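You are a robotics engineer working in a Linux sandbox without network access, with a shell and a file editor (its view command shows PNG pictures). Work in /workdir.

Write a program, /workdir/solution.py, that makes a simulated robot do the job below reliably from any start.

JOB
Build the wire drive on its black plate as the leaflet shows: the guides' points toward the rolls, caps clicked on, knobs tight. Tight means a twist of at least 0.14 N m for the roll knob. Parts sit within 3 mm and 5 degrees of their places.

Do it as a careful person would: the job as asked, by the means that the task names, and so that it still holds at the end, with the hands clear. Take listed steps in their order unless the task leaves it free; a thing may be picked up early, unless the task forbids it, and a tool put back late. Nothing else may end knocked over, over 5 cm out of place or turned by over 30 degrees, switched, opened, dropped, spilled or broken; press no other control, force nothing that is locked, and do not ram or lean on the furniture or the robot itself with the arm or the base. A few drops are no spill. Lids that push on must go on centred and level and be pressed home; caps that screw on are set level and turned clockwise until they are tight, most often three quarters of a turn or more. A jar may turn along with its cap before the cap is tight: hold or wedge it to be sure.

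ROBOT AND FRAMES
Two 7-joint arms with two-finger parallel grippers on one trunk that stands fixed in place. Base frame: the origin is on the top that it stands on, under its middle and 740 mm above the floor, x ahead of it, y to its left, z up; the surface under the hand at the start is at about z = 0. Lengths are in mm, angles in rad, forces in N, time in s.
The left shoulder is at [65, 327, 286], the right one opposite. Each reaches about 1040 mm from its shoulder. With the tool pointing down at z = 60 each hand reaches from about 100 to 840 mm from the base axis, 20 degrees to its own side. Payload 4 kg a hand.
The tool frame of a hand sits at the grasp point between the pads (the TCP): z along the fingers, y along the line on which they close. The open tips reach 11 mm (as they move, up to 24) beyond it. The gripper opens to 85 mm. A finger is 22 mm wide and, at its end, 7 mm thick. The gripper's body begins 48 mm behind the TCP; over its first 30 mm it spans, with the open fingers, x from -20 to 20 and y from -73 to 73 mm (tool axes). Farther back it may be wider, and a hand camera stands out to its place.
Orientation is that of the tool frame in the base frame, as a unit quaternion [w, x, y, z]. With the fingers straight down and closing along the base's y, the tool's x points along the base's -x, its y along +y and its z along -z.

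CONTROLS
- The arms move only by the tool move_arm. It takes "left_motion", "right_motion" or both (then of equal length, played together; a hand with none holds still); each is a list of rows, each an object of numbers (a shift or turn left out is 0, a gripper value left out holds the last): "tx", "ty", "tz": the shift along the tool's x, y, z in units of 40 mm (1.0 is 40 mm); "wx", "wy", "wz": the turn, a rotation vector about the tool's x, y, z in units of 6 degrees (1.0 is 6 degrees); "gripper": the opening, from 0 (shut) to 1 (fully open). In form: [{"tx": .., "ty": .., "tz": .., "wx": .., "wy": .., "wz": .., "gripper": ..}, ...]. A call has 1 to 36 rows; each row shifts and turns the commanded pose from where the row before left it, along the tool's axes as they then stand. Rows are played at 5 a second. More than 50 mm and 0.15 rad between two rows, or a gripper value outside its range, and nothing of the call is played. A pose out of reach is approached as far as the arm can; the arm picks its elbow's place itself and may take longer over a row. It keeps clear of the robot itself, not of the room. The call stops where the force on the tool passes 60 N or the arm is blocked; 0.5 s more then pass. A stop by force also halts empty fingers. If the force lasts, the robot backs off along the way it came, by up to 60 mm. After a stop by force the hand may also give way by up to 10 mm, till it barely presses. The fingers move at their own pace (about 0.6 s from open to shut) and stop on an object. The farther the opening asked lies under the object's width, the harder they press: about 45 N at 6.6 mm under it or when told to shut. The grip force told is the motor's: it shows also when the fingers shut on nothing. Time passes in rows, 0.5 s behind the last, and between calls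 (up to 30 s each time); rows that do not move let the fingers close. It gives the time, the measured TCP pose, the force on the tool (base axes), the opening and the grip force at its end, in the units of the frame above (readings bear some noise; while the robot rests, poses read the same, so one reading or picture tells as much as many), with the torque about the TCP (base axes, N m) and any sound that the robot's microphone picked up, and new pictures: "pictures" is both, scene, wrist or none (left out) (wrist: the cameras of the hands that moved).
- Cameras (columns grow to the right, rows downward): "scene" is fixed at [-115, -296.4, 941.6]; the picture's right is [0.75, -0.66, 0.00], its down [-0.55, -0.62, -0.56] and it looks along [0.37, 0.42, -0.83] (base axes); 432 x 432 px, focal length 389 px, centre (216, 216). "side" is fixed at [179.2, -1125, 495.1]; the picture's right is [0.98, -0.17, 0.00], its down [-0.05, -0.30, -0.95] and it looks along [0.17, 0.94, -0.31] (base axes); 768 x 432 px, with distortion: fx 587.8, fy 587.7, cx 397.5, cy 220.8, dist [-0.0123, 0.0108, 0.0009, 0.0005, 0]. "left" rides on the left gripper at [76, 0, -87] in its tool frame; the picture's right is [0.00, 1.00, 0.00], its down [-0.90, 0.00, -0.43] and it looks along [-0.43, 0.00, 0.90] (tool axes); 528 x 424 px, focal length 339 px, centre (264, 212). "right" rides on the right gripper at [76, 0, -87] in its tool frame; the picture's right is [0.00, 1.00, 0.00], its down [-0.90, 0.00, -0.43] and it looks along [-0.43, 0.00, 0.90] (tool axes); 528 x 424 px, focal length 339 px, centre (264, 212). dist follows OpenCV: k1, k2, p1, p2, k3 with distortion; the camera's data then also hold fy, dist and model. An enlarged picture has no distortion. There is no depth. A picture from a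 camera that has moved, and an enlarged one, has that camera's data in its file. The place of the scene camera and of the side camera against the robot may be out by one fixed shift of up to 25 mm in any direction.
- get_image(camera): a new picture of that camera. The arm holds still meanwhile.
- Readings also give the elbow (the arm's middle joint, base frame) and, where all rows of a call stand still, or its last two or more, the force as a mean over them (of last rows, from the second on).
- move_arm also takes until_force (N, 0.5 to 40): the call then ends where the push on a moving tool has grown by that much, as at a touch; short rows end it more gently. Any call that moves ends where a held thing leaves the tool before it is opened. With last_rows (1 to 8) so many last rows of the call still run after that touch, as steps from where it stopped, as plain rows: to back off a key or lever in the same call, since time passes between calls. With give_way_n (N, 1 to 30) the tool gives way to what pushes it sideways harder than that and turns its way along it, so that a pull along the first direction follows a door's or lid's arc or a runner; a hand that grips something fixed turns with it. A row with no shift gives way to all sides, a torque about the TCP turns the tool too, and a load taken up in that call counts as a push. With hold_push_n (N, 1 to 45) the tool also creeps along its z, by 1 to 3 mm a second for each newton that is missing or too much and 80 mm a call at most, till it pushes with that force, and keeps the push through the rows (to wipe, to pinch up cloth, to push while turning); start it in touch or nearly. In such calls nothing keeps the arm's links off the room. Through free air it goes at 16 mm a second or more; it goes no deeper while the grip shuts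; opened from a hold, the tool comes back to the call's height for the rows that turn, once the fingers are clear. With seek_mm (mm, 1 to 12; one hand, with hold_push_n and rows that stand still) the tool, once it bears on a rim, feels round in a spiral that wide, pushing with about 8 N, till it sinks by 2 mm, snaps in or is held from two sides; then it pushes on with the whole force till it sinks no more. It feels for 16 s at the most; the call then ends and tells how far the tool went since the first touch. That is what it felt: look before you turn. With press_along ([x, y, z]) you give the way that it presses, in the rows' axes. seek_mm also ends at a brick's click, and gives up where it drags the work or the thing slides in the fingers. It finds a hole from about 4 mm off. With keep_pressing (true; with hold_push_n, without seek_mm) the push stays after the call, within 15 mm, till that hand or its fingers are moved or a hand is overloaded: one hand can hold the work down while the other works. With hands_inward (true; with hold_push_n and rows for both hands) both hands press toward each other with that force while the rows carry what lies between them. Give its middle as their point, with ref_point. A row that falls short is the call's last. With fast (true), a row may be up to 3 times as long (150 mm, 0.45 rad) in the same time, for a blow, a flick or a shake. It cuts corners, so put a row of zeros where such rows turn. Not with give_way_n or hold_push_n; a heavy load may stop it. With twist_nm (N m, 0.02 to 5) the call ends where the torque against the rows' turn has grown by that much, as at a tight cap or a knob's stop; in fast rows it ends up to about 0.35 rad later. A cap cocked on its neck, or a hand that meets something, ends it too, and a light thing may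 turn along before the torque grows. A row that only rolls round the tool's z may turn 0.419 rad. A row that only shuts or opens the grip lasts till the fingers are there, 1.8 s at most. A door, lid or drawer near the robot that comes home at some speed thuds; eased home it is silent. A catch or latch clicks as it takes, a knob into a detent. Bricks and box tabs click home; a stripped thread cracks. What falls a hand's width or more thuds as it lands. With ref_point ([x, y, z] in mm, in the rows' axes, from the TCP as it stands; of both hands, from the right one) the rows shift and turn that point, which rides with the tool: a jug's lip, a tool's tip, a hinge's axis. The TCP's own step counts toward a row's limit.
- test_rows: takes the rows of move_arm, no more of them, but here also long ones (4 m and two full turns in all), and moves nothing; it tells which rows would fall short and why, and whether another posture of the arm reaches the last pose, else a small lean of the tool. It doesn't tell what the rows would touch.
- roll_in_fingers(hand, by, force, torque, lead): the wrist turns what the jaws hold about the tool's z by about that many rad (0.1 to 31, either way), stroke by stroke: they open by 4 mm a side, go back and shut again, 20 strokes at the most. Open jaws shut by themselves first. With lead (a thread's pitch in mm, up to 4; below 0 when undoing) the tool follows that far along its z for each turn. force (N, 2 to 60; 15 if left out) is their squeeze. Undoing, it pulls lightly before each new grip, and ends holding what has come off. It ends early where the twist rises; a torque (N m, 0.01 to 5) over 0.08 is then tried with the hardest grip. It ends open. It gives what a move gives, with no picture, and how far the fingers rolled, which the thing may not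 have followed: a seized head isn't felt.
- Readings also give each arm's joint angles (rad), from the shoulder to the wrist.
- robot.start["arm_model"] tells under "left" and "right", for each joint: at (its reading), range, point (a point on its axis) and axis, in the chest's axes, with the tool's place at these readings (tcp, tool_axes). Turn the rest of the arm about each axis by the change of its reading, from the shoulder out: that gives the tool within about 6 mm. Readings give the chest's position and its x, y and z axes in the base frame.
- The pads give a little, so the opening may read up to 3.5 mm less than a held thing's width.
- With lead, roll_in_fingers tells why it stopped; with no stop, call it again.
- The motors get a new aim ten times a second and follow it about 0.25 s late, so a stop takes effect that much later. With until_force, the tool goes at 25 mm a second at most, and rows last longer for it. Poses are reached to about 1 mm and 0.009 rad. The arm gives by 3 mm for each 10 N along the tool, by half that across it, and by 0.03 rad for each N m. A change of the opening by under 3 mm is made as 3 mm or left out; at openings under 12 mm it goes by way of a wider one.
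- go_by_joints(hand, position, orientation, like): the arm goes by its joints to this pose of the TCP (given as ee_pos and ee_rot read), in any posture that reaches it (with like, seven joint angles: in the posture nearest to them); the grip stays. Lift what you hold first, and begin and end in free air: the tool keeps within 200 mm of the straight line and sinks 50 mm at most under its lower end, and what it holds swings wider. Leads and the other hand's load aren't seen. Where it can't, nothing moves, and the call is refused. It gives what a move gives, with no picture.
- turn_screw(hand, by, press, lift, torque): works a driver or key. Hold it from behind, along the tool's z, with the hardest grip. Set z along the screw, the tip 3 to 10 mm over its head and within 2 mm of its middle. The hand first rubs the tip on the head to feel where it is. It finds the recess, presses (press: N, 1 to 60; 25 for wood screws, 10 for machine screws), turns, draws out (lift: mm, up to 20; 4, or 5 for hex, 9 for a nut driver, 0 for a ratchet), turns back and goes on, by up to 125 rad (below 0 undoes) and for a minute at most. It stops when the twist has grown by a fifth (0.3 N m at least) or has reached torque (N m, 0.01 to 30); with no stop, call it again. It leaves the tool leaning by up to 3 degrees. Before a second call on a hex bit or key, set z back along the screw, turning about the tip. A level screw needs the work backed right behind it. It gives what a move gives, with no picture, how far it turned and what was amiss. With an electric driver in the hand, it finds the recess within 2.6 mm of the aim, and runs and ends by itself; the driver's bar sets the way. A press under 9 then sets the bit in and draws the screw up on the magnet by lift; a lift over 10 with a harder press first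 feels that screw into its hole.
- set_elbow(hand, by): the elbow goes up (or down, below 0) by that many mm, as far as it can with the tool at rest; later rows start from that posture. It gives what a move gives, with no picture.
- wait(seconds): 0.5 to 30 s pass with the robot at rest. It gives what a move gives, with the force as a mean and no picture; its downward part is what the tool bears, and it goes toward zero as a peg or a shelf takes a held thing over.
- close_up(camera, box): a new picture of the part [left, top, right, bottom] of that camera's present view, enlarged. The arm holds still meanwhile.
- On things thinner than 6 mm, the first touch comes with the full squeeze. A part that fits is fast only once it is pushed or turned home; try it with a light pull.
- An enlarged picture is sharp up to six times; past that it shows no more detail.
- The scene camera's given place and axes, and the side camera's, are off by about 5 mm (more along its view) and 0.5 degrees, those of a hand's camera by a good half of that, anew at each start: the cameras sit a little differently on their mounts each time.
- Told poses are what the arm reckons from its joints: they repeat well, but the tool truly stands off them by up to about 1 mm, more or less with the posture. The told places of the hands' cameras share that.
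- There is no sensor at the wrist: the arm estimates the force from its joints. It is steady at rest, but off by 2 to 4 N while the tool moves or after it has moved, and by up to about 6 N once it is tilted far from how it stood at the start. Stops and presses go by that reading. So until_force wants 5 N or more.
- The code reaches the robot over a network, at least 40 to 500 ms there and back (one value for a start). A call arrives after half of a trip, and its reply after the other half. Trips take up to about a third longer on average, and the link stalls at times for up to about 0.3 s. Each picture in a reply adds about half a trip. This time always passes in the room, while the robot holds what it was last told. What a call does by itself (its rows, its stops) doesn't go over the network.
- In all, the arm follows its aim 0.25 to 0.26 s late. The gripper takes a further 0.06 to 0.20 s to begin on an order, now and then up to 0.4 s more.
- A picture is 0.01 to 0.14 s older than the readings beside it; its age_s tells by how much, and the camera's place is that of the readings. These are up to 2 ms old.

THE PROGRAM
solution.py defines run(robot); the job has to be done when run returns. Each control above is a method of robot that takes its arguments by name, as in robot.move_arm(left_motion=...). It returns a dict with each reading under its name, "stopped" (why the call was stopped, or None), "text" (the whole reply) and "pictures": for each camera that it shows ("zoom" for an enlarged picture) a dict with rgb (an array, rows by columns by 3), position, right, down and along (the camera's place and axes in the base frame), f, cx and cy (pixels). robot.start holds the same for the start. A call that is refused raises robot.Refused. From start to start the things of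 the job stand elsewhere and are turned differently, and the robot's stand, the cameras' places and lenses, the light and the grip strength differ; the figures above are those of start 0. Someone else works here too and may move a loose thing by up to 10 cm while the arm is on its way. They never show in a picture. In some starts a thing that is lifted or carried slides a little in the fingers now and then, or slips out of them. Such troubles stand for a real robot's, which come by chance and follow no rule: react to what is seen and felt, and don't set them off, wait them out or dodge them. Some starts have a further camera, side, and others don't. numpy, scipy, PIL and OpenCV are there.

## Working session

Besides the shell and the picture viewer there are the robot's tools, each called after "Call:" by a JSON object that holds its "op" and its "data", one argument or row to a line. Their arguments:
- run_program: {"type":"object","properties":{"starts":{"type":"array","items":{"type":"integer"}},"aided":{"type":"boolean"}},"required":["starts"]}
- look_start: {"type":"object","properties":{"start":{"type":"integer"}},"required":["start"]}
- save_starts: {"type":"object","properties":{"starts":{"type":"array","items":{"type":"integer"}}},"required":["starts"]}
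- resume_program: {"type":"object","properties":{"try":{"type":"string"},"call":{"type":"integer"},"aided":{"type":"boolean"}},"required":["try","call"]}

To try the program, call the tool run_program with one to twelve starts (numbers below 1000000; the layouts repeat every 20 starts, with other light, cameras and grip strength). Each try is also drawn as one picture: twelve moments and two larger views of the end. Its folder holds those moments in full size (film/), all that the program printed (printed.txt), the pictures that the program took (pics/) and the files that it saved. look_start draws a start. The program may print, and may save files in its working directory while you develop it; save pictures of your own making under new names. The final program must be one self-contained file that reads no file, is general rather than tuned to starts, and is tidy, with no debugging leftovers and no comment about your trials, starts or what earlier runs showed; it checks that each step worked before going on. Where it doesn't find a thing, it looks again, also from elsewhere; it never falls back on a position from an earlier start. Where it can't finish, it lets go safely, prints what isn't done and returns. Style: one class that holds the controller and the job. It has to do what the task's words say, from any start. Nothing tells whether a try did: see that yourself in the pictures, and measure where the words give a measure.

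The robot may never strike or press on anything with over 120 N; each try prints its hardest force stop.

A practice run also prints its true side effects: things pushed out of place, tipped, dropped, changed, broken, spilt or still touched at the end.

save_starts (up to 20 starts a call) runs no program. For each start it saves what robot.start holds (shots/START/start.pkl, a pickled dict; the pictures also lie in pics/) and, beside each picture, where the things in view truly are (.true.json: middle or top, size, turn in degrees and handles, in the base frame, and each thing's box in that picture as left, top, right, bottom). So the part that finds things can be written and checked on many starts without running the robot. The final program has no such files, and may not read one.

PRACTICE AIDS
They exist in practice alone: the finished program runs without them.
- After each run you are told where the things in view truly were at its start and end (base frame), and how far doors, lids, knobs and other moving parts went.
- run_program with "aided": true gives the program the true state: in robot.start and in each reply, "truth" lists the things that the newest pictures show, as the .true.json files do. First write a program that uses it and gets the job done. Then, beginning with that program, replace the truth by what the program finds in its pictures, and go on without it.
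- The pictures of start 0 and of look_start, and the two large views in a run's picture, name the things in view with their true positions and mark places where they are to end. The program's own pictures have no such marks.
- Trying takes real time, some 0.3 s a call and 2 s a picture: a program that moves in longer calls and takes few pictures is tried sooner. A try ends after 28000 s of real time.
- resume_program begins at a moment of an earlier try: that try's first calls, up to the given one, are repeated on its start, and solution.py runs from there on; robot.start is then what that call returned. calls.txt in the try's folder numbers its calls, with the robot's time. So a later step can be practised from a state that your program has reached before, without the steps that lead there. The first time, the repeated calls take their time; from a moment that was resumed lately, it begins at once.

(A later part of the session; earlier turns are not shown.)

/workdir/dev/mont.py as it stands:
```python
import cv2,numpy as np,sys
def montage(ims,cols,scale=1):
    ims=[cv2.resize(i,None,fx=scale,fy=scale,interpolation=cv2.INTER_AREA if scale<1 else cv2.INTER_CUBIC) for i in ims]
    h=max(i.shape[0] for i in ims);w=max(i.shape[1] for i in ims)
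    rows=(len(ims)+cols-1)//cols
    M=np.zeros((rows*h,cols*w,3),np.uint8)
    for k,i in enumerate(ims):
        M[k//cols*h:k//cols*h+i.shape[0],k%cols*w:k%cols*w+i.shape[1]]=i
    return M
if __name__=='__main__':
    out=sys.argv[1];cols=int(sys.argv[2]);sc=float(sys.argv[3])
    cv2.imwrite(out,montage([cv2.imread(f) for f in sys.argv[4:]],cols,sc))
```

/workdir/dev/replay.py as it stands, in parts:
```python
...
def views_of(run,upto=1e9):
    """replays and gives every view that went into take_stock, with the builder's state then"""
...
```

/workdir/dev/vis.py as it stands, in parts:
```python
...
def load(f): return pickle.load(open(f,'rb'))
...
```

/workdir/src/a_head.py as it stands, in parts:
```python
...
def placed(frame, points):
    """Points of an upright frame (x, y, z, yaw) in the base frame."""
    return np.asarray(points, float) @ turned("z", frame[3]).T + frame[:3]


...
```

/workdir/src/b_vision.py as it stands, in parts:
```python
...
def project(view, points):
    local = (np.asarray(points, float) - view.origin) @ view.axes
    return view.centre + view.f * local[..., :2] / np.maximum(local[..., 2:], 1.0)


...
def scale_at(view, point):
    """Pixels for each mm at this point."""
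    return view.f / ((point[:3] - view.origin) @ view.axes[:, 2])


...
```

```bash
cd /workdir; sed -n 290,560p src/c_job.py; cat dev/harness.py dev/replay.py
```

```text
                    merit = 4 * min(room, 2) + min(room, 9) + min(slack, 60) / 15 - (8 + lean / 5 if lean else 0)
                    merit -= np.linalg.norm(wrist_of(hand, pose)[:2]) / 400 + (hand != self.hand)
                    if hand == self.hand:
                        merit -= min(abs(yaw - self.pose().yaw), 60) / 60
                    if room > -1:
                        options.append((merit, hand, pose, width))
        return options

    def inspect(self, part):
        """Measures the part under the hand; tells whether it is what it was taken for."""
        view = self.look()
        close = self.zoom(view, part.foot + KINDS[part.name].body[-1][1] / 2 * UP, 2 * KINDS[part.name].reach + 22)
        alike = [name for name in KINDS if KINDS[name].colour == KINDS[part.name].colour]
        share, name, pose = max(((share, name, pose) for name in alike
                                 for pose, share in [measure_standing(close, name, part.foot)]), key=lambda r: r[0])
        self.loose = [other for other in self.loose if np.linalg.norm(other.foot - part.foot) > 28]
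        if share < 0.62:
            self.duds.append(part.foot)
            return False
        part.name, part.votes, part.error = name, Counter({name: 10}), 0.5
        part.foot, part.yaw = pose[:3] * [1, 1, 0], pose[3]
        self.loose.append(part)
        return True

    def best_grip(self, name):
        """The best grip on a part of this kind, or else on one that may have been mistaken for another."""
        named = [part for part in self.loose if part.name == name]
        alike = [part for part in self.loose if part.yaw is None and KINDS[part.name].colour == KINDS[name].colour]
        for parts in (named, alike):
            options = [(merit - part.error / 10, *grip, part) for part in parts for merit, *grip in self.grips(part)]
            if options:
                return max(options, key=lambda option: option[0])
        return None

    def pick(self, name, hand, pose, width, part):
        """Takes a part of this kind from the table."""
        self.use(hand)
        self.set_opening(width + 10)
        if not self.travel(raised(pose, HOVER)):
            self.forget(part)
            raise RuntimeError(f"the hand can't get to the {name}")
        if not self.inspect(part) or part.name != name:
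            raise RuntimeError(f"the {name} isn't where it was seen")
        _, _, pose, width = max(self.grips(part, [hand]), key=lambda option: option[0], default=[None] * 4)
        if pose is None or not self.grip(part, pose, width):
            raise RuntimeError(f"the fingers missed the {name}")

    def grip(self, part, pose, width):
        if abs(self.opening() - width - 10) > 3:
            self.set_opening(width + 10)
        if not self.travel(raised(pose, HOVER)):
            return False
        self.glide(raised(pose, 30))
        if self.glide(pose, until_force=12):
            self.set_opening(0)
            if -3.5 < self.opening() - width < 2.5:
                at, axes = self.tool()
                foot = (part.foot - at) @ axes * [1, 0, 1]
                self.hold = Hold(part.name, foot, self.pose().lean, part.yaw - pose.yaw, self.opening())
                self.forget(part)
        if not self.hold:
            self.set_opening(width + 10)
        self.glide(raised(pose, HOVER))
        return self.hold is not None

    def look_round(self):
        """Looks over the table round the hand, from as high as it comes on the spot."""
        at = self.pose().at
        poses = [self.view_pose(at * [1, 1, 0], 340, yaw, 25) for yaw in yaws_for(self.hand, at, 30)]
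        poses = [pose for pose in poses if ease(self.hand, pose) > 20 and self.room([pose], self.opening()) > 25]
        if poses and self.travel(min(poses, key=lambda pose: abs(pose.yaw - self.pose().yaw))):
            self.look()

    def search(self, name):
        """Looks over the table again until a part of this kind can be gripped."""
        for spots, hand in itertools.product(SCANS, sorted(SIDES, key=lambda hand: hand != self.hand)):
            for x, y, yaw in spots:
                self.use(hand)
                self.scan(x, SIDES[hand] * y, SIDES[hand] * yaw)
                if grip := self.best_grip(name):
                    return grip
        return None

    # ---- carrying

    def check_hold(self):
        if self.opening() < self.hold.width - 4:
            name, self.hold = self.hold.name, None
            raise RuntimeError(f"the {name} slipped out of the fingers")

    def carry(self, goal):
        arrived = self.travel(goal)
        self.check_hold()
        if not arrived:
            raise RuntimeError(f"the hand can't get there with the {self.hold.name}")

    def measure_hold(self, view):
        """Finds where the part sits in the fingers now."""
        hold, (at, axes), upright = self.hold, self.tool(), tool_axes(0, 0)
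        radius, height = KINDS[hold.name].body[-1]
        middle = hold.foot + 0.6 * height * tool_axes(0, hold.lean)[2]
        close = reframed(self.zoom(view, at + axes @ middle, 2 * radius + 24), at, axes @ upright)
        pose, share = measure_held(close, hold.name, np.r_[upright @ hold.foot, hold.twist, 0, -hold.lean])
        if share < 0.5:
            raise RuntimeError(f"the {hold.name} doesn't show in the fingers as it should")
        self.hold = hold._replace(foot=upright @ pose[:3], lean=-pose[5], twist=pose[3])

    def release(self):
        self.set_opening(self.hold.width + 8)
        self.hold = None

    def free_spot(self):
        """The nearest pose that stands the held part where an upright hand can take it again."""
        hold, now = self.hold, self.pose()
        spots = np.array([(x, y, 0.0) for x in range(140, 540, 20) for y in range(-480, 500, 20)])
        spots = spots[self.distances(spots + 5 * UP) > KINDS[hold.name].reach + 28]
        for spot in sorted(spots, key=lambda spot: np.linalg.norm(spot - now.at)):
            if 290 < np.linalg.norm((spot - SHOULDER[self.hand])[:2]) < 600 and self.distances(spot[None] + 100 * UP) > 75:
                for yaw in sorted(yaws_for(self.hand, spot, 30), key=lambda yaw: abs(yaw - now.yaw)):
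                    pose = carry_pose(hold, spot, yaw)
                    if ease(self.hand, pose) > 25 and self.room([pose, raised(pose, HOVER)], hold.width + 8) > 8:
                        return spot, pose
        raise RuntimeError(f"there is no free spot for the {hold.name}")

    def put_down(self):
        """Stands the held part on the table."""
        spot, pose = self.free_spot()
        self.carry(raised(pose, HOVER))
        self.measure_hold(self.look())
        spot, pose = self.free_spot()
        self.carry(raised(pose, HOVER))
        self.glide(raised(pose, 14))
        self.glide(raised(pose, -3), until_force=6)
        name = self.hold.name
        self.release()
        self.loose.append(SimpleNamespace(name=name, votes=Counter({name: 1}), foot=spot, error=3.0, yaw=None))
        self.glide(raised(pose, HOVER))

    # ---- fitting

    def seats(self, place):
        """The hand's poses that have the held part home in its place, the best one first."""
        foot, period = placed(self.plate, place[2:5]), KINDS[place.kind].period
        first = self.plate[3] + (place.facing - self.hold.twist if period else 0)
        options = []
        for yaw in yaws_for(self.hand, foot, period or 15, first):
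            pose = carry_pose(self.hold, foot, yaw)
            slack = min(ease(self.hand, pose), ease(self.hand, raised(pose, HOVER)))
            room = self.room([raised(pose, z) for z in (0, 10, 25)], self.hold.width + 8)
            if slack > 0 and room > 0:
                options.append((min(room, 5) + min(slack, 80) / 20 - abs(yaw - self.pose().yaw) / 150, pose))
        return [pose for _, pose in sorted(options, key=lambda option: -option[0])]

    def locate_plate(self, view):
        """The plate's frame as this very view has it."""
        state, share = fit_edges([view], plate_edges, self.plate, [1, 1, 0, 0.3], (2, 1.2, 0.9), 0.2)
        return state[:4] if share > 0.35 else self.plate

    def line_up(self, place):
        """Brings the held part over its place and looks at both; gives the hand's pose for home."""
        seats = self.seats(place)
        if not seats:
            raise RuntimeError(f"the hand can't reach the place of the {place.name}")
        self.carry(raised(seats[0], 58 - place.z))
        view = self.look()
        self.measure_hold(view)
        plate, yaw = self.locate_plate(view), seats[0].yaw
        if KINDS[place.kind].period:
            yaw += wrapped(plate[3] + place.facing - self.hold.twist - yaw, KINDS[place.kind].period)
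        return carry_pose(self.hold, placed(plate, place[2:5]), yaw)

    def push_home(self, home, place):
        """Lowers the part and presses it down, feeling for the hole if need be; tells whether it went in."""
        for gap in (9, 4):
            self.glide(raised(home, place.entry - place.z + gap))
        self.check_hold()
        self.glide(raised(home, -1), until_force=8)
        force = {"cap": 25, "knob": 6}.get(place.kind, 12)
        down = home.at[2] + 2 + (THREAD if place.kind == "knob" else 0)
        if self.pose().at[2] > down + 2:
            self.play([{"tz": 0}] * 4, hold_push_n=max(force, 10), seek_mm=4)
        self.play([{"tz": 0}] * 8, hold_push_n=force)
        self.check_hold()
        return self.pose().at[2] < down

    def screw_down(self):
        """Turns the knob until it is tight."""
        self.hold = None
        for _ in range(6):
            self.reading = self.robot.roll_in_fingers(hand=self.hand, by=25, force=15, torque=TIGHT, lead=PITCH)
            if self.reading["stopped"]:
                return

    def confirm(self, place):
        """Tells whether a picture shows the part home in its place."""
        foot, (radius, height) = placed(self.plate, place[2:5]), KINDS[place.kind].body[-1]
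        close = self.zoom(self.look(), foot + 0.6 * height * UP, 2 * radius + 30)
        pose, share = fit_part(close, place.kind, np.r_[foot, self.plate[3] + place.facing, 0, 0], [1, 1, 1, 3, 0, 0])
        return share > 0.5 and np.linalg.norm(pose[:3] - foot) < 2.5

    def fit(self, place):
        """Puts the held part into its place."""
        for _ in range(3):
            home = self.line_up(place)
            if self.push_home(home, place):
                break
            self.glide(raised(self.pose(), 58 - place.z))
        else:
            raise RuntimeError(f"the {place.name} doesn't go in")
        if place.kind == "knob":
            self.screw_down()
        else:
            self.release()
        self.built.append(place)
        self.glide(raised(self.pose(), 62 - place.z))
        self.confirm(place)

    def install(self, place):
        """Fetches and fits one part, starting over where something goes wrong; tells whether it is in."""
        for _ in range(8):
            grip = self.best_grip(place.kind) or self.search(place.kind)
            if grip is None:
                print(f"No {place.kind} is to be seen within reach.")
                return False
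            try:
                self.pick(place.kind, *grip[1:])
                if abs(self.hold.lean) > 6:
                    self.put_down()
                    continue
                self.fit(place)
                return True
            except RuntimeError as trouble:
                print(f"Starting over with the {place.name}: {trouble}.")
                self.recover()
        return False

    def recover(self):
        if self.hold:
            self.glide(lifted(self.hand, self.pose(), 150))
            self.put_down()
        else:
            self.look_round()

    def build(self):
        try:
            self.survey()
            for place in PLACES:
                if not self.install(place):
                    break
        except (RuntimeError, self.robot.Refused) as trouble:
            print(f"Stopped: {trouble}.")
        if len(self.built) < len(PLACES):
            print("Not fitted:", ", ".join(place.name for place in PLACES if place not in self.built))
        self.park()


def run(robot):
    WireDriveBuilder(robot).build()


# ---- DEV HARNESS
import pickle as _pk, time as _tm, traceback as _tb, os as _os
np.set_printoptions(suppress=True, precision=2, linewidth=200)
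_LOG = []; _REC = []; _FITS = []; _ST = dict(depth=0, n=0, t=0.0)
def _log(*a): _LOG.append(f"{_ST['n']:4d} {_ST['t']:6.1f} " + '  ' * _ST['depth'] + ' '.join(_fmt(x) for x in a))
def _fmt(x):
    if isinstance(x, Place): return x.name
    if isinstance(x, Pose): return f"P({x.at[0]:.1f},{x.at[1]:.1f},{x.at[2]:.1f},y{x.yaw:.1f},l{x.lean:.1f})"
    if isinstance(x, Hold): return f"H({x.name},{x.foot},l{x.lean:.1f},t{x.twist:.1f},w{x.width})"
    if isinstance(x, SimpleNamespace): return 'view' if hasattr(x, 'rgb') else f"<{x.name} {x.foot[:2].round(1)}>"
    if isinstance(x, (float, np.floating)): return f"{x:.2f}"
    if isinstance(x, (list, tuple)): return '[' + ' '.join(_fmt(y) for y in x[:20]) + ']'
    return str(x)
class _Spy:
    def __init__(s, r): s._r = r; s.start = r.start; s.Refused = r.Refused; _REC.append(('start', {}, _pack(r.start)))
    def __getattr__(s, name):
        def call(**kw):
            try: rep = getattr(s._r, name)(**kw)
            except s.Refused as e:
                _REC.append((name, kw, str(e))); _log('REFUSED', name, e); raise
            _ST['n'] += 1; _ST['t'] = rep.get('t', _ST['t']); _REC.append((name, kw, _pack(rep)))
            h = kw.get('hand') or kw.get('camera') or ('left' if 'left_motion' in kw else 'right')
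            if h + '_ee_pos' in rep:
                o = {k: v for k, v in kw.items() if not k.endswith('motion') and k != 'hand'}
                rows = kw.get(h + '_motion', [])
                extra = {k: v for k, v in rep.items() if not k.startswith(('left_', 'right_', 'chest', 'left joints', 'right joints', 'stopped in')) and k not in ('text', 't', 'pictures', 'truth') and v is not None}
                _log('>', name[:4], h[0], len(rows), '' if name == 'go_by_joints' else o or '', str(rep[h + '_ee_pos']).replace(',', ''), 'F', str(rep[h + '_wrist_force']).replace(',', ''), 'w', str(rep[h + '_width']), 'j', ' '.join(f'{x:.1f}' for x in rep[h + '_joint angles']), {k: (v[:70] if isinstance(v, str) else v) for k, v in extra.items()} or '')
                if name == 'roll_in_fingers' or 'seek_mm' in kw: _log('  TEXT', [l for l in rep['text'].split('\n') if not l.startswith(('left_', 'right_', 'chest', 'left joints', 'right joints'))])
            elif name == 'test_rows': _log('> test', rep['text'][:200])
            else: _log('>', name)
            return rep
        return call
def _pack(rep):
    rep = dict(rep)
    rep['pictures'] = {k: {**p, 'rgb': cv2.imencode('.png', p['rgb'], [cv2.IMWRITE_PNG_COMPRESSION, 1])[1]} for k, p in (rep.get('pictures') or {}).items()}
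    return rep
def _wrap(name, after=None):
    f = getattr(WireDriveBuilder, name)
    def g(self, *a, **k):
        _log(name.upper(), *a); _ST['depth'] += 1
        try:
            r = f(self, *a, **k)
            if after: _log('=', after(self, r))
            return r
        except RuntimeError as e:
            _log('!!', e); raise
        finally: _ST['depth'] -= 1
    setattr(WireDriveBuilder, name, g)
for _n, _a in dict(survey=lambda s, r: [s.plate, s.leaflet, s.loose], calibrate=lambda s, r: [s.plate, s.mount[s.hand][:3], s.mount[s.hand][3:] * 1000],
                   pick=lambda s, r: s.hold, inspect=lambda s, r: r, grip=lambda s, r: r, search=lambda s, r: s.loose, travel=None, look_round=None,
                   measure_hold=lambda s, r: s.hold, locate_plate=lambda s, r: r - s.plate, fit=None, push_home=lambda s, r: r, line_up=lambda s, r: r, screw_down=None, put_down=None,
                   install=None, recover=None, confirm=lambda s, r: r, right_part=None, turn_over=None, forget=None).items():
    if hasattr(WireDriveBuilder, _n): _wrap(_n, _a)
_fit_edges = fit_edges
def fit_edges(views, model, guess, spread, reaches, blur):
    state, share = _fit_edges(views, model, guess, spread, reaches, blur)
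    name = model.args[0] if hasattr(model, 'args') else 'plate'
    _log('fit_edges', name, state[:6], 'd', state[:len(guess)][:6] - np.array(guess)[:6], 'share', share)
    _FITS.append(dict(n=_ST['n'], name=name, views=views, state=state, share=share, guess=guess, spread=spread))
    return state, share
def run(robot):
    t0 = _tm.process_time()
    try:
        b = WireDriveBuilder(_Spy(robot)); globals()['_B'] = b
        exec(globals().get('_MAIN', 'b.build()'))
    except Exception:
        _LOG.append(_tb.format_exc()); print(_tb.format_exc()[-600:])
    if not globals().get('_REPLAY'):
        open('log.txt', 'w').write('\n'.join(_LOG) + '\n'); _pk.dump(_REC, open('rec.pkl', 'wb'))
    print('calls', _ST['n'], 't', _ST['t'], 'cpu', round(_tm.process_time() - t0), 'troubles', [l.split('!!')[1] for l in _LOG if '!!' in l][:8])
"""python -i / exec: replay(run_dir) runs the present source against recorded replies"""
import sys,pickle,json,time,glob,os; sys.path.insert(0,'/workdir/dev')
import cv2, numpy as np
class End(BaseException): pass
class Refused(Exception): pass
def unpack(rep):
    rep=dict(rep); rep['pictures']={k:{**p,'rgb':cv2.imdecode(p['rgb'],1)} for k,p in rep['pictures'].items()}; return rep
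class Fake:
    Refused=Refused
    def __init__(s,rec,upto): s.rec=rec; s.i=0; s.upto=upto; s.start=unpack(rec[0][2])
    def __getattr__(s,name):
        def call(**kw):
            s.i+=1
            if s.i>=len(s.rec) or s.i>s.upto: raise End('end')
            n,k,rep=s.rec[s.i]
            if n!=name or set(k)!=set(kw): raise End(f'diverged at {s.i}: {n} {list(k)} vs {name} {list(kw)}')
            if isinstance(rep,str): raise Refused(rep)
            return unpack(rep)
        return call
def replay(d,upto=1e9,own=True):
    d=d if os.path.isdir(str(d)) else glob.glob(f'/workdir/runs/{int(d):03d}_*')[0]
    src=open(d+'/solution.py').read() if own else ''.join(open('/workdir/'+f).read() for f in('src/a_head.py','src/b_vision.py','src/c_job.py','dev/harness.py'))
    G={'_REPLAY':True,'__name__':'sol'}; exec(compile(src,'sol','exec'),G); G['_pack']=lambda r:None
    try: G['run'](Fake(pickle.load(open(d+'/rec.pkl','rb')),upto))
    except End as e: print('replay:',e)
    return G
def views_of(run,upto=1e9):
    """replays and gives every view that went into take_stock, with the builder's state then"""
    d=run if os.path.isdir(str(run)) else glob.glob(f'/workdir/runs/{int(run):03d}_*')[0]
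    G={'_REPLAY':True,'__name__':'sol'}; exec(compile(open(d+'/solution.py').read(),'sol','exec'),G); G['_pack']=lambda r:None
    out=[]; C=G['WireDriveBuilder']; f=C.take_stock
    def g(self,view):
        f(self,view); out.append(dict(n=G['_ST']['n'],view={k:v for k,v in vars(view).items() if k not in('colours','hidden')},plate=self.plate.copy(),leaflet=self.leaflet.copy(),built=len(self.built),held=self.hold is not None,hand=self.hand,cal=bool(self.mount[self.hand].any())))
    C.take_stock=g
    import io,contextlib
    with contextlib.redirect_stdout(io.StringIO()):
        try: G['run'](Fake(pickle.load(open(d+'/rec.pkl','rb')),upto))
        except End: pass
    return out,G
def fits_of(d,upto=1e9):
    import io,contextlib
    d=d if os.path.isdir(str(d)) else '/workdir/runs/'+d
    with contextlib.redirect_stdout(io.StringIO()): G=replay(d,upto)
    out=[]
    for f in G['_FITS']:
        f=dict(f); f['views']=[{k:v for k,v in vars(x).items() if k not in('colours','hidden')} for x in f['views']]; out.append(f)
    return out
if __name__=='__main__':
    for d in sys.argv[1:]: pickle.dump([f for f in fits_of(d)],open(f'/workdir/data/fits_{d}.pkl','wb'))
```

```bash
cd /workdir; for r in runs/013_start2 runs/013_start3; do echo == $r; grep -n -A9 "PUSH_HOME.*cap" $r/log.txt | grep -E "until_force|hold_push|PUSH" | cut -c1-230 | sed 's/ j [-0-9. ]*//' ; done; grep -A12 "SCREW_DOWN" runs/013_start2/log.txt | grep -E "roll|TEXT" | cut -c1-420 | head -8
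```

```text
== runs/013_start2
690: 317  475.8     PUSH_HOME P(414.4,-75.1,101.4,y-239.9,l0.3) left cap
693- 320  480.2       > move r 3 {'until_force': 8} [414.3 -74.8 102.9] F [1.0 0.6 5.7] w 26.6
694- 321  482.4       > move r 8 {'hold_push_n': 25} [414.3 -74.2 96.6] F [-3.9 -4.1 25.5] w 26.6{'heard': 'snap'}
740: 340  516.9     PUSH_HOME P(414.4,-145.5,101.2,y60.1,l-0.1) right cap
743- 343  521.5       > move l 3 {'until_force': 8} [414.6 -145.3 102.5] F [-1.6 2.2 5.5] w 26.6
744- 344  523.7       > move l 8 {'hold_push_n': 25} [414.2 -146.0 96.9] F [-7.6 5.8 24.5] w 26.3{'heard': 'snap'}
821: 377  562.1     PUSH_HOME P(341.9,-110.0,101.3,y60.1,l0.1) drive gear's cap
824- 380  566.5       > move l 3 {'until_force': 8} [341.6 -109.9 102.7] F [1.6 -1.5 3.0] w 26.6{'stopped': 'stopped in row 2 (left hand): the force on the tool changed by as much'}
825- 381  568.6       > move l 8 {'hold_push_n': 25} [341.8 -110.5 96.4] F [-2.6 4.5 21.1] w 26.6{'heard': 'snap'}
== runs/013_start3
732: 341  581.2     PUSH_HOME P(364.9,125.1,101.4,y-240.0,l-0.2) left cap
735- 344  585.9       > move r 3 {'until_force': 8} [364.6 125.6 102.8] F [-1.9 0.1 0.9] w 26.9{'stopped': 'stopped in row 3 (right hand): the force on the tool changed by as muc'}
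736- 345  588.2       > move r 8 {'hold_push_n': 25} [364.1 125.8 98.6] F [-6.7 -7.7 24.5] w 26.9{'heard': 'snap'}
779: 361  605.3     PUSH_HOME P(365.1,54.7,101.0,y-240.0,l0.2) right cap
782- 364  610.1       > move r 3 {'until_force': 8} [365.0 55.0 102.6] F [-0.1 0.0 2.1] w 26.9{'stopped': 'stopped in row 2 (right hand): the force on the tool changed by as muc'}
783- 365  612.4       > move r 8 {'hold_push_n': 25} [364.2 55.5 96.5] F [-5.5 -6.2 25.6] w 26.9{'heard': 'snap'}
826: 381  631.3     PUSH_HOME P(292.4,90.1,101.4,y-225.0,l-0.1) drive gear's cap
829- 384  636.1       > move r 3 {'until_force': 8} [292.0 89.9 101.3] F [-1.8 -1.5 -0.1] w 26.4{'stopped': 'stopped in row 3 (right hand): the force on the tool changed by as muc', 'heard': 'snap'
830- 385  638.3       > move r 8 {'hold_push_n': 25} [291.8 90.3 94.5] F [-6.7 -8.4 23.3] w 26.4
 402  652.8       > roll l 0 {'by': 25, 'force': 15, 'torque': 0.22, 'lead': 1.0} [373.4 -74.5 119.2] F [-0.7 -0.4 -1.2] w 37.7 j 0.4 0.9 -1.0 1.5 0.8 1.2 2.8 {'fingers rolled': 14.835, 'strokes': 6}
 402  652.8         TEXT [t: 652.8 fingers rolled: 14.835 strokes: 6]
 403  724.1       > roll l 0 {'by': 25, 'force': 15, 'torque': 0.22, 'lead': 1.0} [373.2 -74.6 117.1] F [-2.1 -0.3 -0.7] w 37.7 j 0.4 0.9 -1.0 1.5 0.8 1.2 2.8 {'fingers rolled': 15.708, 'strokes': 6}
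 403  724.1         TEXT [t: 724.1 fingers rolled: 15.708 strokes: 6]
 404  774.0       > roll l 0 {'by': 25, 'force': 15, 'torque': 0.22, 'lead': 1.0} [373.4 -74.8 116.5] F [0.2 -1.6 -0.6] w 37.7 j 0.8 0.7 -0.2 1.5 0.2 0.9 0.1 {'stopped': 'the twist at the wrist rose to the torque asked for', 'fingers rolled': 6.964, 'strokes': 5}
 404  774.0         TEXT [t: 774.0 fingers rolled: 6.964 strokes: 5 stopped: the twist at the wrist rose to the torque asked for]
 424  859.1       > roll l 0 {'by': 25, 'force': 15, 'torque': 0.22, 'lead': 1.0} [373.2 -144.1 118.2] F [-1.2 -1.8 -0.5] w 37.7 j 0.6 1.0 -0.9 1.3 0.8 1.2 2.9 {'fingers rolled': 15.882, 'strokes': 6}
 424  859.1         TEXT [t: 859.1 fingers rolled: 15.882 strokes: 6]
```

```bash
cd /workdir; ls shots | head -30; ls shots/4 shots/4/pics; python3 -c "
import json;d=json.load(open('shots/4/pics/000_scene.true.json'));print(type(d)); 
import pprint
for t in (d if isinstance(d,list) else d.get('things',d))[:30]: print(t)" | cut -c1-260 | head -30; ls runs/013_start4 | head -20
```

```text
0
1
10
11
12
13
14
15
16
17
18
19
2
3
4
5
6
7
8
9
shots/4:
pics
start.pkl

shots/4/pics:
000_left.json
000_left.png
000_left.true.json
000_right.json
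000_right.png
000_right.true.json
000_scene.json
000_scene.png
000_scene.true.json
000_side.json
000_side.png
000_side.true.json
<class 'dict'>
{'name': 'drive gear', 'centre': [310.0, 277.0, 12.0], 'size': [52.0, 52.0, 24.0], 'yaw': -169.0, 'tilt': 0, 'foot_top_z': [0.0, 24.0], 'box': [298, 349, 329, 380]}
{'name': 'roll gear', 'centre': [257.0, -164.0, 12.0], 'size': [40.0, 40.0, 24.0], 'yaw': 165.0, 'tilt': 0, 'foot_top_z': [0.0, 24.0], 'box': [183, 195, 195, 212]}
{'name': 'grooved feed roll', 'centre': [207.0, -246.0, 7.0], 'size': [40.0, 40.0, 13.0], 'yaw': -31.0, 'tilt': 0, 'foot_top_z': [0.0, 13.0], 'box': [179, 164, 195, 180]}
{'name': 'roll gear', 'centre': [266.0, 109.0, 12.0], 'size': [40.0, 40.0, 24.0], 'yaw': -73.0, 'tilt': 0, 'foot_top_z': [0.0, 24.0], 'box': [260, 277, 280, 297]}
{'name': 'grooved feed roll', 'centre': [409.0, -163.0, 7.0], 'size': [40.0, 40.0, 13.0], 'yaw': -16.0, 'tilt': 0, 'foot_top_z': [0.0, 13.0], 'box': [128, 229, 147, 247]}
{'name': 'roll gear', 'centre': [249.0, 42.0, 12.0], 'size': [40.0, 40.0, 24.0], 'yaw': 160.0, 'tilt': 0, 'foot_top_z': [0.0, 24.0], 'box': [253, 253, 264, 271]}
{'name': 'plain feed roll', 'centre': [514.0, -339.0, 7.0], 'size': [40.0, 40.0, 13.0], 'yaw': -150.0, 'tilt': 0, 'foot_top_z': [0.0, 13.0], 'box': [47, 204, 66, 221]}
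{'name': 'roll gear', 'centre': [154.0, 302.0, 12.0], 'size': [40.0, 40.0, 24.0], 'yaw': 78.0, 'tilt': 0, 'foot_top_z': [0.0, 24.0], 'box': [366, 312, 390, 335]}
{'name': 'plain feed roll', 'centre': [392.0, -308.0, 7.0], 'size': [40.0, 40.0, 13.0], 'yaw': -176.0, 'tilt': 0, 'foot_top_z': [0.0, 13.0], 'box': [100, 186, 118, 202]}
{'name': 'inlet wire guide', 'centre': [327.0, 142.0, 21.0], 'size': [44.0, 16.0, 42.0], 'yaw': 60.0, 'tilt': 0, 'foot_top_z': [0.0, 42.0]}
{'name': 'middle wire guide', 'centre': [392.0, 130.0, 21.0], 'size': [38.0, 12.0, 42.0], 'yaw': 32.0, 'tilt': 0, 'foot_top_z': [0.0, 42.0], 'box': [225, 321, 233, 339]}
{'name': 'outlet wire guide', 'centre': [466.0, 33.0, 21.0], 'size': [44.0, 16.0, 42.0], 'yaw': 96.0, 'tilt': 0, 'foot_top_z': [0.0, 42.0], 'box': [158, 305, 176, 324]}
{'name': 'roll knob', 'centre': [276.0, -241.0, 14.0], 'size': [28.0, 28.0, 28.0], 'yaw': -45.0, 'tilt': 0, 'foot_top_z': [0.0, 28.0], 'box': [160, 177, 172, 193]}
{'name': 'roll knob', 'centre': [494.0, -66.0, 14.0], 'size': [28.0, 28.0, 28.0], 'yaw': -138.0, 'tilt': 0, 'foot_top_z': [0.0, 28.0], 'box': [121, 281, 136, 298]}
{'name': 'axle cap', 'centre': [258.0, -344.0, 8.0], 'size': [27.0, 27.0, 15.0], 'yaw': -97.0, 'tilt': 0, 'foot_top_z': [0.0, 15.0], 'box': [142, 153, 153, 164]}
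{'name': 'axle cap', 'centre': [449.0, -249.0, 8.0], 'size': [27.0, 27.0, 15.0], 'yaw': -158.0, 'tilt': 0, 'foot_top_z': [0.0, 15.0], 'box': [95, 216, 108, 229]}
calls.txt
film
film.png
log.txt
pics
printed.txt
rec.pkl
solution.py
```

```bash
cd /workdir; python3 -c "
import json,glob
for s in (4,):
  for f in glob.glob(f'shots/{s}/pics/*.true.json'):
    d=json.load(open(f)); print(f, {k:(v if k!='things' else len(v)) for k,v in d.items()})
    for t in d['things']:
        if not any(w in t['name'] for w in ('gear','roll','guide','cap')): print(t)
" | cut -c1-400; cat runs/013_start4/printed.txt | tail -20; grep -n "INSTALL outlet" -A60 runs/013_start4/log.txt | grep -vE "TRAVEL|> move|> go_b" | cut -c1-200 | head -30
```

```text
shots/4/pics/000_side.true.json {'time_s': 0.0, 'things': 16}
shots/4/pics/000_scene.true.json {'time_s': 0.0, 'things': 16}
shots/4/pics/000_right.true.json {'time_s': 0.0, 'things': 16}
shots/4/pics/000_left.true.json {'time_s': 0.0, 'things': 16}
Starting over with the drive gear: the fingers missed the drive gear.
Starting over with the back right gear: the hand can't get to the roll gear.
Starting over with the outlet guide: the fingers missed the outlet guide.
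No outlet guide is to be seen within reach.
Not fitted: outlet guide, left cap, right cap, drive gear's cap, left knob, right knob
calls 387 t 697.8 cpu 34 troubles [' the fingers missed the drive gear', " the hand can't get to the roll gear", ' the fingers missed the outlet guide']
682: 321  545.0 INSTALL outlet guide
683- 321  545.0   PICK outlet guide left P(465.9,32.6,52.7,y165.0,l12.0) 16 <outlet guide [467.   32.4]>
686- 323  548.9       > set_ l 0 {'by': 200} [393.5 -10.2 157.8] F [0.0 -0.3 -1.3] w 26.0 j 0.5 0.6 -0.4 1.6 0.3 1.0 0.6 {'left hand out of reach, approached as far as the arm can': 'row 1'}
688- 324  552.3     INSPECT <outlet guide [467.   32.4]>
689- 325  552.3       > get_image
690- 326  552.3       > close_up
691- 326  552.3       fit_edges outlet guide [466.47  32.34   0.02  96.52   0.     0.  ] d [ 0.45 -0.34  0.02  0.52  0.    0.  ] share 0.90
692- 326  552.3       = True
693- 326  552.3     !! the fingers missed the outlet guide
694- 326  552.3   RECOVER
695- 326  552.3     LOOK_ROUND
698- 328  555.6       > get_image
699- 328  555.6   SEARCH outlet guide
703- 332  564.8     > get_image
706- 335  569.1     > get_image
709- 338  574.0     > get_image
712- 341  578.0     > get_image
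716- 345  586.0     > get_image
719- 348  590.3     > get_image
722- 351  595.4     > get_image
725- 354  599.3     > get_image
729- 358  610.0     > get_image
732- 361  614.7     > get_image
735- 364  626.0     > get_image
738- 367  631.2     > get_image
741- 370  644.8     > get_image
```

```bash
cd /workdir; cat dev/vis.py | head -40; cat > /tmp/mot.py <<'E'
import sys; sys.path.insert(0,'/workdir/dev')
from replay import *
from types import SimpleNamespace as NS
vs,G=views_of('/workdir/runs/013_start4',392)
pickle.dump(vs,open('/workdir/data/views_013_4.pkl','wb'))
for v in vs: 
    p=G['project'](NS(**v['view']),G['placed'](v['plate'],[0,90,-25]))
    if 0<p[0]<528 and 0<p[1]<424: print(v['n'],p.round(),(v['view']['origin']-v['plate'][:3])@G['turned']('z',v['plate'][3]))
E
python3 /tmp/mot.py
```

```text
import sys,pickle,json,time,glob,os; sys.path.insert(0,'/workdir/dev')
from functools import partial
exec(open('/workdir/src/a_head.py').read()+open('/workdir/src/b_vision.py').read())
from mont import montage
np.set_printoptions(suppress=True,precision=2,linewidth=170)
CAMERA_AT, CAMERA_PITCH = np.array([76.4, 0.0, -86.8]), 25.45
NAME={'plain feed roll':'plain roll','grooved feed roll':'grooved roll','inlet wire guide':'inlet guide','middle wire guide':'middle guide','outlet wire guide':'outlet guide','axle cap':'cap','roll knob':'knob','drive gear':'drive gear','roll gear':'roll gear'}
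def load(f): return pickle.load(open(f,'rb'))
def mk(p,opening=85,mount=np.zeros(6)):
    U,_,V=np.linalg.svd(np.array([p['right'],p['down'],p['along']],float).T)
    v=SimpleNamespace(rgb=p['rgb'],origin=np.array(p['position'],float),axes=U@V,f=p['f'],centre=np.array([p['cx'],p['cy']]))
    cam=turned('y',-CAMERA_PITCH)@turned('z',90); R=v.axes@cam.T; at=v.origin-R@CAMERA_AT
    v=remounted(v,np.array(mount,float))
    v.fingers=shadow_of(v,*[b@R.T+at for b in finger_solids(opening)]); v.colours=colour_masks(v); v.hidden=v.fingers.copy()
    return v
def paint(v):
    o=np.zeros_like(v.rgb)
    for k,c in dict(table=(90,110,130),brass=(0,120,180),grey=(200,200,200),green=(0,255,0),blue=(255,0,0),red=(0,0,255),orange=(0,128,255),yellow=(0,255,255)).items(): o[getattr(v.colours,k)]=c
    o[v.hidden]//=2
    return o
def truth(s): return [(NAME[t['name']],np.array([*t['centre'][:2],0.]),t['yaw']) for t in json.load(open(f'/workdir/shots/{s%20}/pics/000_scene.true.json'))['things']]
def overlay(v,model,pose,mount=None):
    o=np.ascontiguousarray(v.rgb[...,::-1]).copy()
    if mount is not None: v=remounted(v,mount)
    px,_=traced(v,edge_points(v,model,pose),pose)
    for p in px:
        if abs(p).max()<5000: cv2.circle(o,tuple(np.round((p-.5)*8).astype(int)),10,(255,0,255),-1,cv2.LINE_AA,3)
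    return o
def outline(im,mask,c=(0,255,0)):
    im=np.ascontiguousarray(im).copy()
    cv2.drawContours(im,cv2.findContours(mask.astype(np.uint8),cv2.RETR_LIST,cv2.CHAIN_APPROX_NONE)[0],-1,c,1); return im
33 [238. 211.] [ 73.04 -17.93 247.49]
36 [119.  53.] [ 74.6   16.15 246.55]
39 [405.  52.] [-73.45  17.57 247.02]
45 [380. 210.] [-17.79 -73.41 247.04]
48 [296.  54.] [-15.95  74.29 247.81]
51 [229.  52.] [ 17.7   73.25 246.67]
51 [510.  22.] [-388.5   147.95  409.05]
51 [214. 204.] [ -3.87  26.15 408.66]
51 [ 96. 102.] [-132.73 -124.54  408.11]
51 [32. 32.] [367.77 143.49 404.86]
51 [320. 217.] [-10.89  19.25 404.34]
51 [440. 113.] [ 119.34 -129.45  404.9 ]
95 [373.  32.] [-53.7   66.19 179.16]
103 [374.  31.] [-53.78  66.15 177.22]
115 [127.  65.] [ 69.82  59.05 177.07]
123 [126.  65.] [ 70.18  58.63 177.06]
138 [186. 218.] [  6.9  -27.52 180.67]
146 [184. 222.] [  5.49 -28.35 178.84]
188 [258.  71.] [ -1.58  99.9  177.3 ]
196 [257.  71.] [ -1.75 101.23 176.57]
208 [365. 139.] [-71.89  99.28 166.48]
216 [365. 138.] [-70.54 100.33 165.96]
228 [260.  69.] [ -1.94  99.69 165.88]
236 [258.  69.] [ -1.89  98.96 166.21]
248 [416.  68.] [-71.74  59.56 166.05]
256 [414.  65.] [-71.72  58.21 165.03]
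271 [281. 310.] [ 58.01 -77.22 169.61]
279 [280. 316.] [ 57.1  -76.68 164.95]
291 [360. 265.] [-151.57   15.88  193.57]
299 [361. 269.] [-152.19   14.4   192.99]
304 [367. 367.] [-216.69   10.34  156.75]
312 [161. 174.] [ 76.93  20.07 193.65]
320 [159. 176.] [ 77.6   19.27 192.92]
325 [338. 209.] [-30.82 145.02 172.2 ]
328 [308. 188.] [-43.26  94.94 288.14]
335 [513.  24.] [-388.66  147.95  408.71]
338 [214. 204.] [ -4.18  25.83 408.52]
341 [ 95. 103.] [-132.94 -124.54  408.08]
348 [32. 34.] [367.89 142.87 405.1 ]
351 [320. 217.] [-11.03  20.15 405.12]
354 [439. 113.] [ 119.53 -129.23  404.48]
364 [396. 334.] [-215.69  185.3   408.86]
367 [461. 233.] [-216.48  -46.12  408.72]
370 [ 59. 403.] [-102.61 -260.98  408.43]
380 [152. 328.] [188.53 184.97 404.67]
383 [ 83. 222.] [190.87 -44.29 404.76]
386 [465. 408.] [  92.58 -260.55  404.76]
```

```bash
cd /workdir; cat > /tmp/mot2.py <<'E'
import sys; sys.path.insert(0,'/workdir/dev')
from vis import *
vs=load('/workdir/data/views_013_4.pkl')
ims=[]
def cyl(r,v0,v1,z): 
    a=np.linspace(0,2*np.pi,40); return np.array([(r*np.cos(t),v,z+r*np.sin(t)) for t in a for v in (v0,v1)])
for v in vs:
    if v['n'] in (325,364,291,383,45,380):
        V=SimpleNamespace(**v['view']); im=V.rgb[...,::-1].copy()
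        c=project(V,placed(v['plate'],[0,90,-25])); s=scale_at(V,placed(v['plate'],[0,90,-25])); h=int(60*s)
        S=400/(2*h); x0,y0=int(c[0])-h,int(c[1])-h
        M=np.array([[S,0,-x0*S],[0,S,-y0*S]])
        o=cv2.warpAffine(im,M,(400,400),flags=cv2.INTER_CUBIC)
        px=(project(V,placed(v['plate'],cyl(14,60,115,-25)))-0.5-[x0,y0])*S
        cv2.polylines(o,[cv2.convexHull(px.astype(np.int32))],True,(0,255,0),1)
        ims.append(o)
cv2.imwrite('/tmp/m.png',np.vstack([np.hstack(ims[:3]),np.hstack(ims[3:6])]))
E
python3 /tmp/mot2.py
```

```text
(no output)
```

View /tmp/m.png

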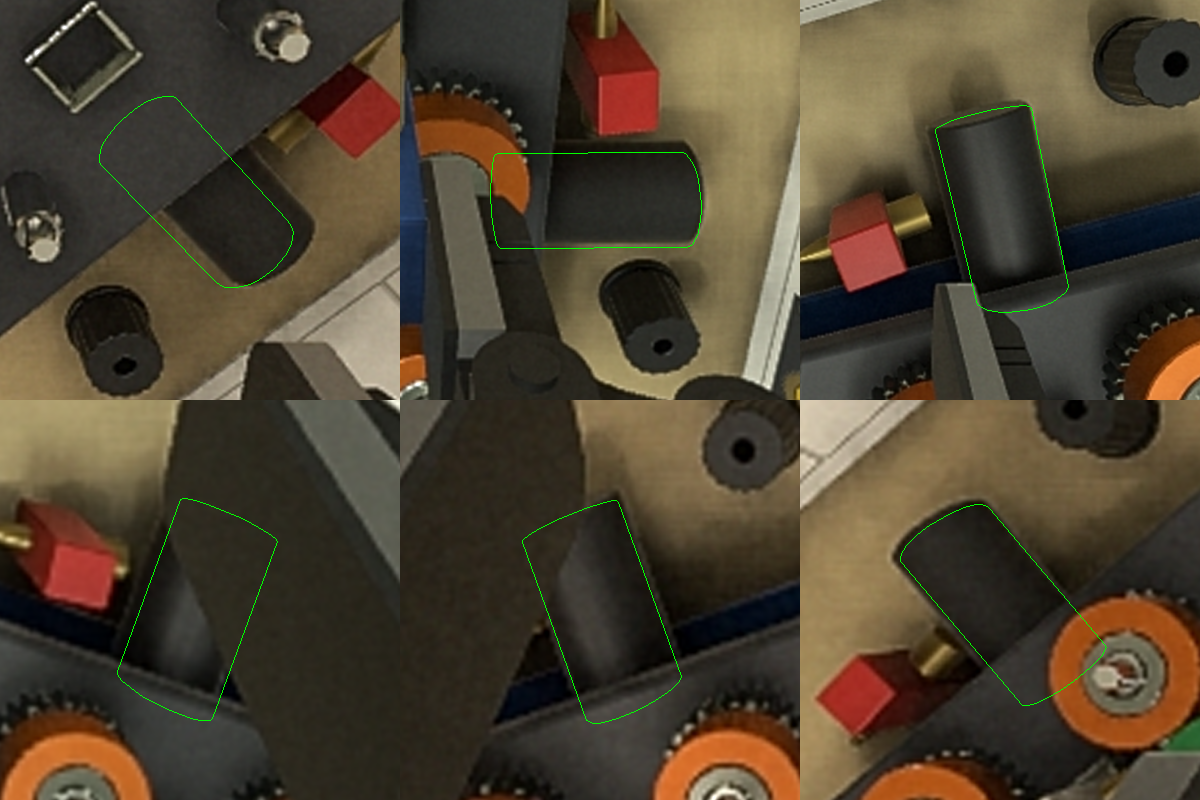

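```bash
cd /workdir; grep -ho "'heard': '[^']*'" runs/01*/log.txt | sort | uniq -c; grep -H "!!" runs/01[0-3]*/log.txt | cut -c1-150; grep -n "held thing" -B8 -A12 runs/013*/log.txt | sed 's/ j [-0-9. ]*//' | cut -c24-230 | head -60
```

```text
     12 'heard': 'snap'
runs/010_start0/log.txt:  84  155.9   !! no drive gear could be picked up
runs/011_start0/log.txt: 134  252.6     !! the fingers missed the roll gear
runs/011_start0/log.txt: 187  376.1     !! the roll gear isn't where it was seen
runs/011_start0/log.txt: 240  503.3     !! the roll gear isn't where it was seen
runs/011_start0/log.txt: 293  631.0     !! the roll gear isn't where it was seen
runs/011_start0/log.txt: 346  761.6     !! the roll gear isn't where it was seen
runs/011_start0/log.txt: 399  890.4     !! the roll gear isn't where it was seen
runs/011_start0/log.txt: 452 1017.9     !! the roll gear isn't where it was seen
runs/011_start0/log.txt: 505 1146.6     !! the roll gear isn't where it was seen
runs/013_start1/log.txt: 102  178.5       !! the roll gear slipped out of the fingers
runs/013_start1/log.txt: 102  178.5     !! the roll gear slipped out of the fingers
runs/013_start1/log.txt: 155  278.2     !! the hand can't get to the roll gear
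runs/013_start4/log.txt:  62  121.3     !! the fingers missed the drive gear
runs/013_start4/log.txt: 155  280.6     !! the hand can't get to the roll gear
runs/013_start4/log.txt: 326  552.3     !! the fingers missed the outlet guide
-174-  96  166.8       = True
-175-  96  166.8     GRIP <roll gear [467.8 144.3]> P(467.8,144.3,36.2,y-165.0,l0.0) 21.80
-176-  96  166.8       TRAVEL P(467.8,144.3,106.2,y-165.0,l0.0)
-177-  97  169.5         > move r 3  [468.0 144.8 106.8] F [-0.2 0.8 0.1] w 32.8
-178-  98  171.1       > move r 4  [467.8 143.4 66.3] F [1.7 0.9 -0.4] w 32.8
-179-  99  173.4       > move r 3 {'until_force': 12} [468.2 144.4 35.4] F [0.0 -0.4 0.2] w 32.8
-180- 100  174.6       > move r 1  [468.3 144.5 35.7] F [0.0 -0.4 0.4] w 22.1
-181- 100  174.6       FORGET <roll gear [467.8 144.3]>
:182: 101  175.9       > move r 4  [467.5 144.1 106.9] F [-0.3 0.5 0.3] w 0.0{'stopped': 'stopped in row 4 (right hand): the held thing left the tool; the comma'}
-183- 101  175.9       = True
-184- 101  175.9     = H(roll gear,[-0.54 -0.   35.7 ],l-0.0,t165.0,w22.1)
-185- 101  175.9   FIT front right gear
-186- 101  175.9     LINE_UP front right gear
-187- 101  175.9       TRAVEL P(374.2,-44.5,143.7,y-195.2,l-0.0)
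-188- 102  178.5         > move r 9  [374.2 -44.7 143.5] F [-1.2 0.1 0.0] w 0.0
-189- 102  178.5       !! the roll gear slipped out of the fingers
-190- 102  178.5     !! the roll gear slipped out of the fingers
-191- 102  178.5   RECOVER
-192- 102  178.5     LOOK_ROUND
-193- 102  178.5       TRAVEL P(349.2,-29.0,229.2,y-210.0,l25.0)
-194- 103  180.7         > move r 7  [349.7 -29.0 229.4] F [-0.2 0.4 -0.8] w 0.0
```

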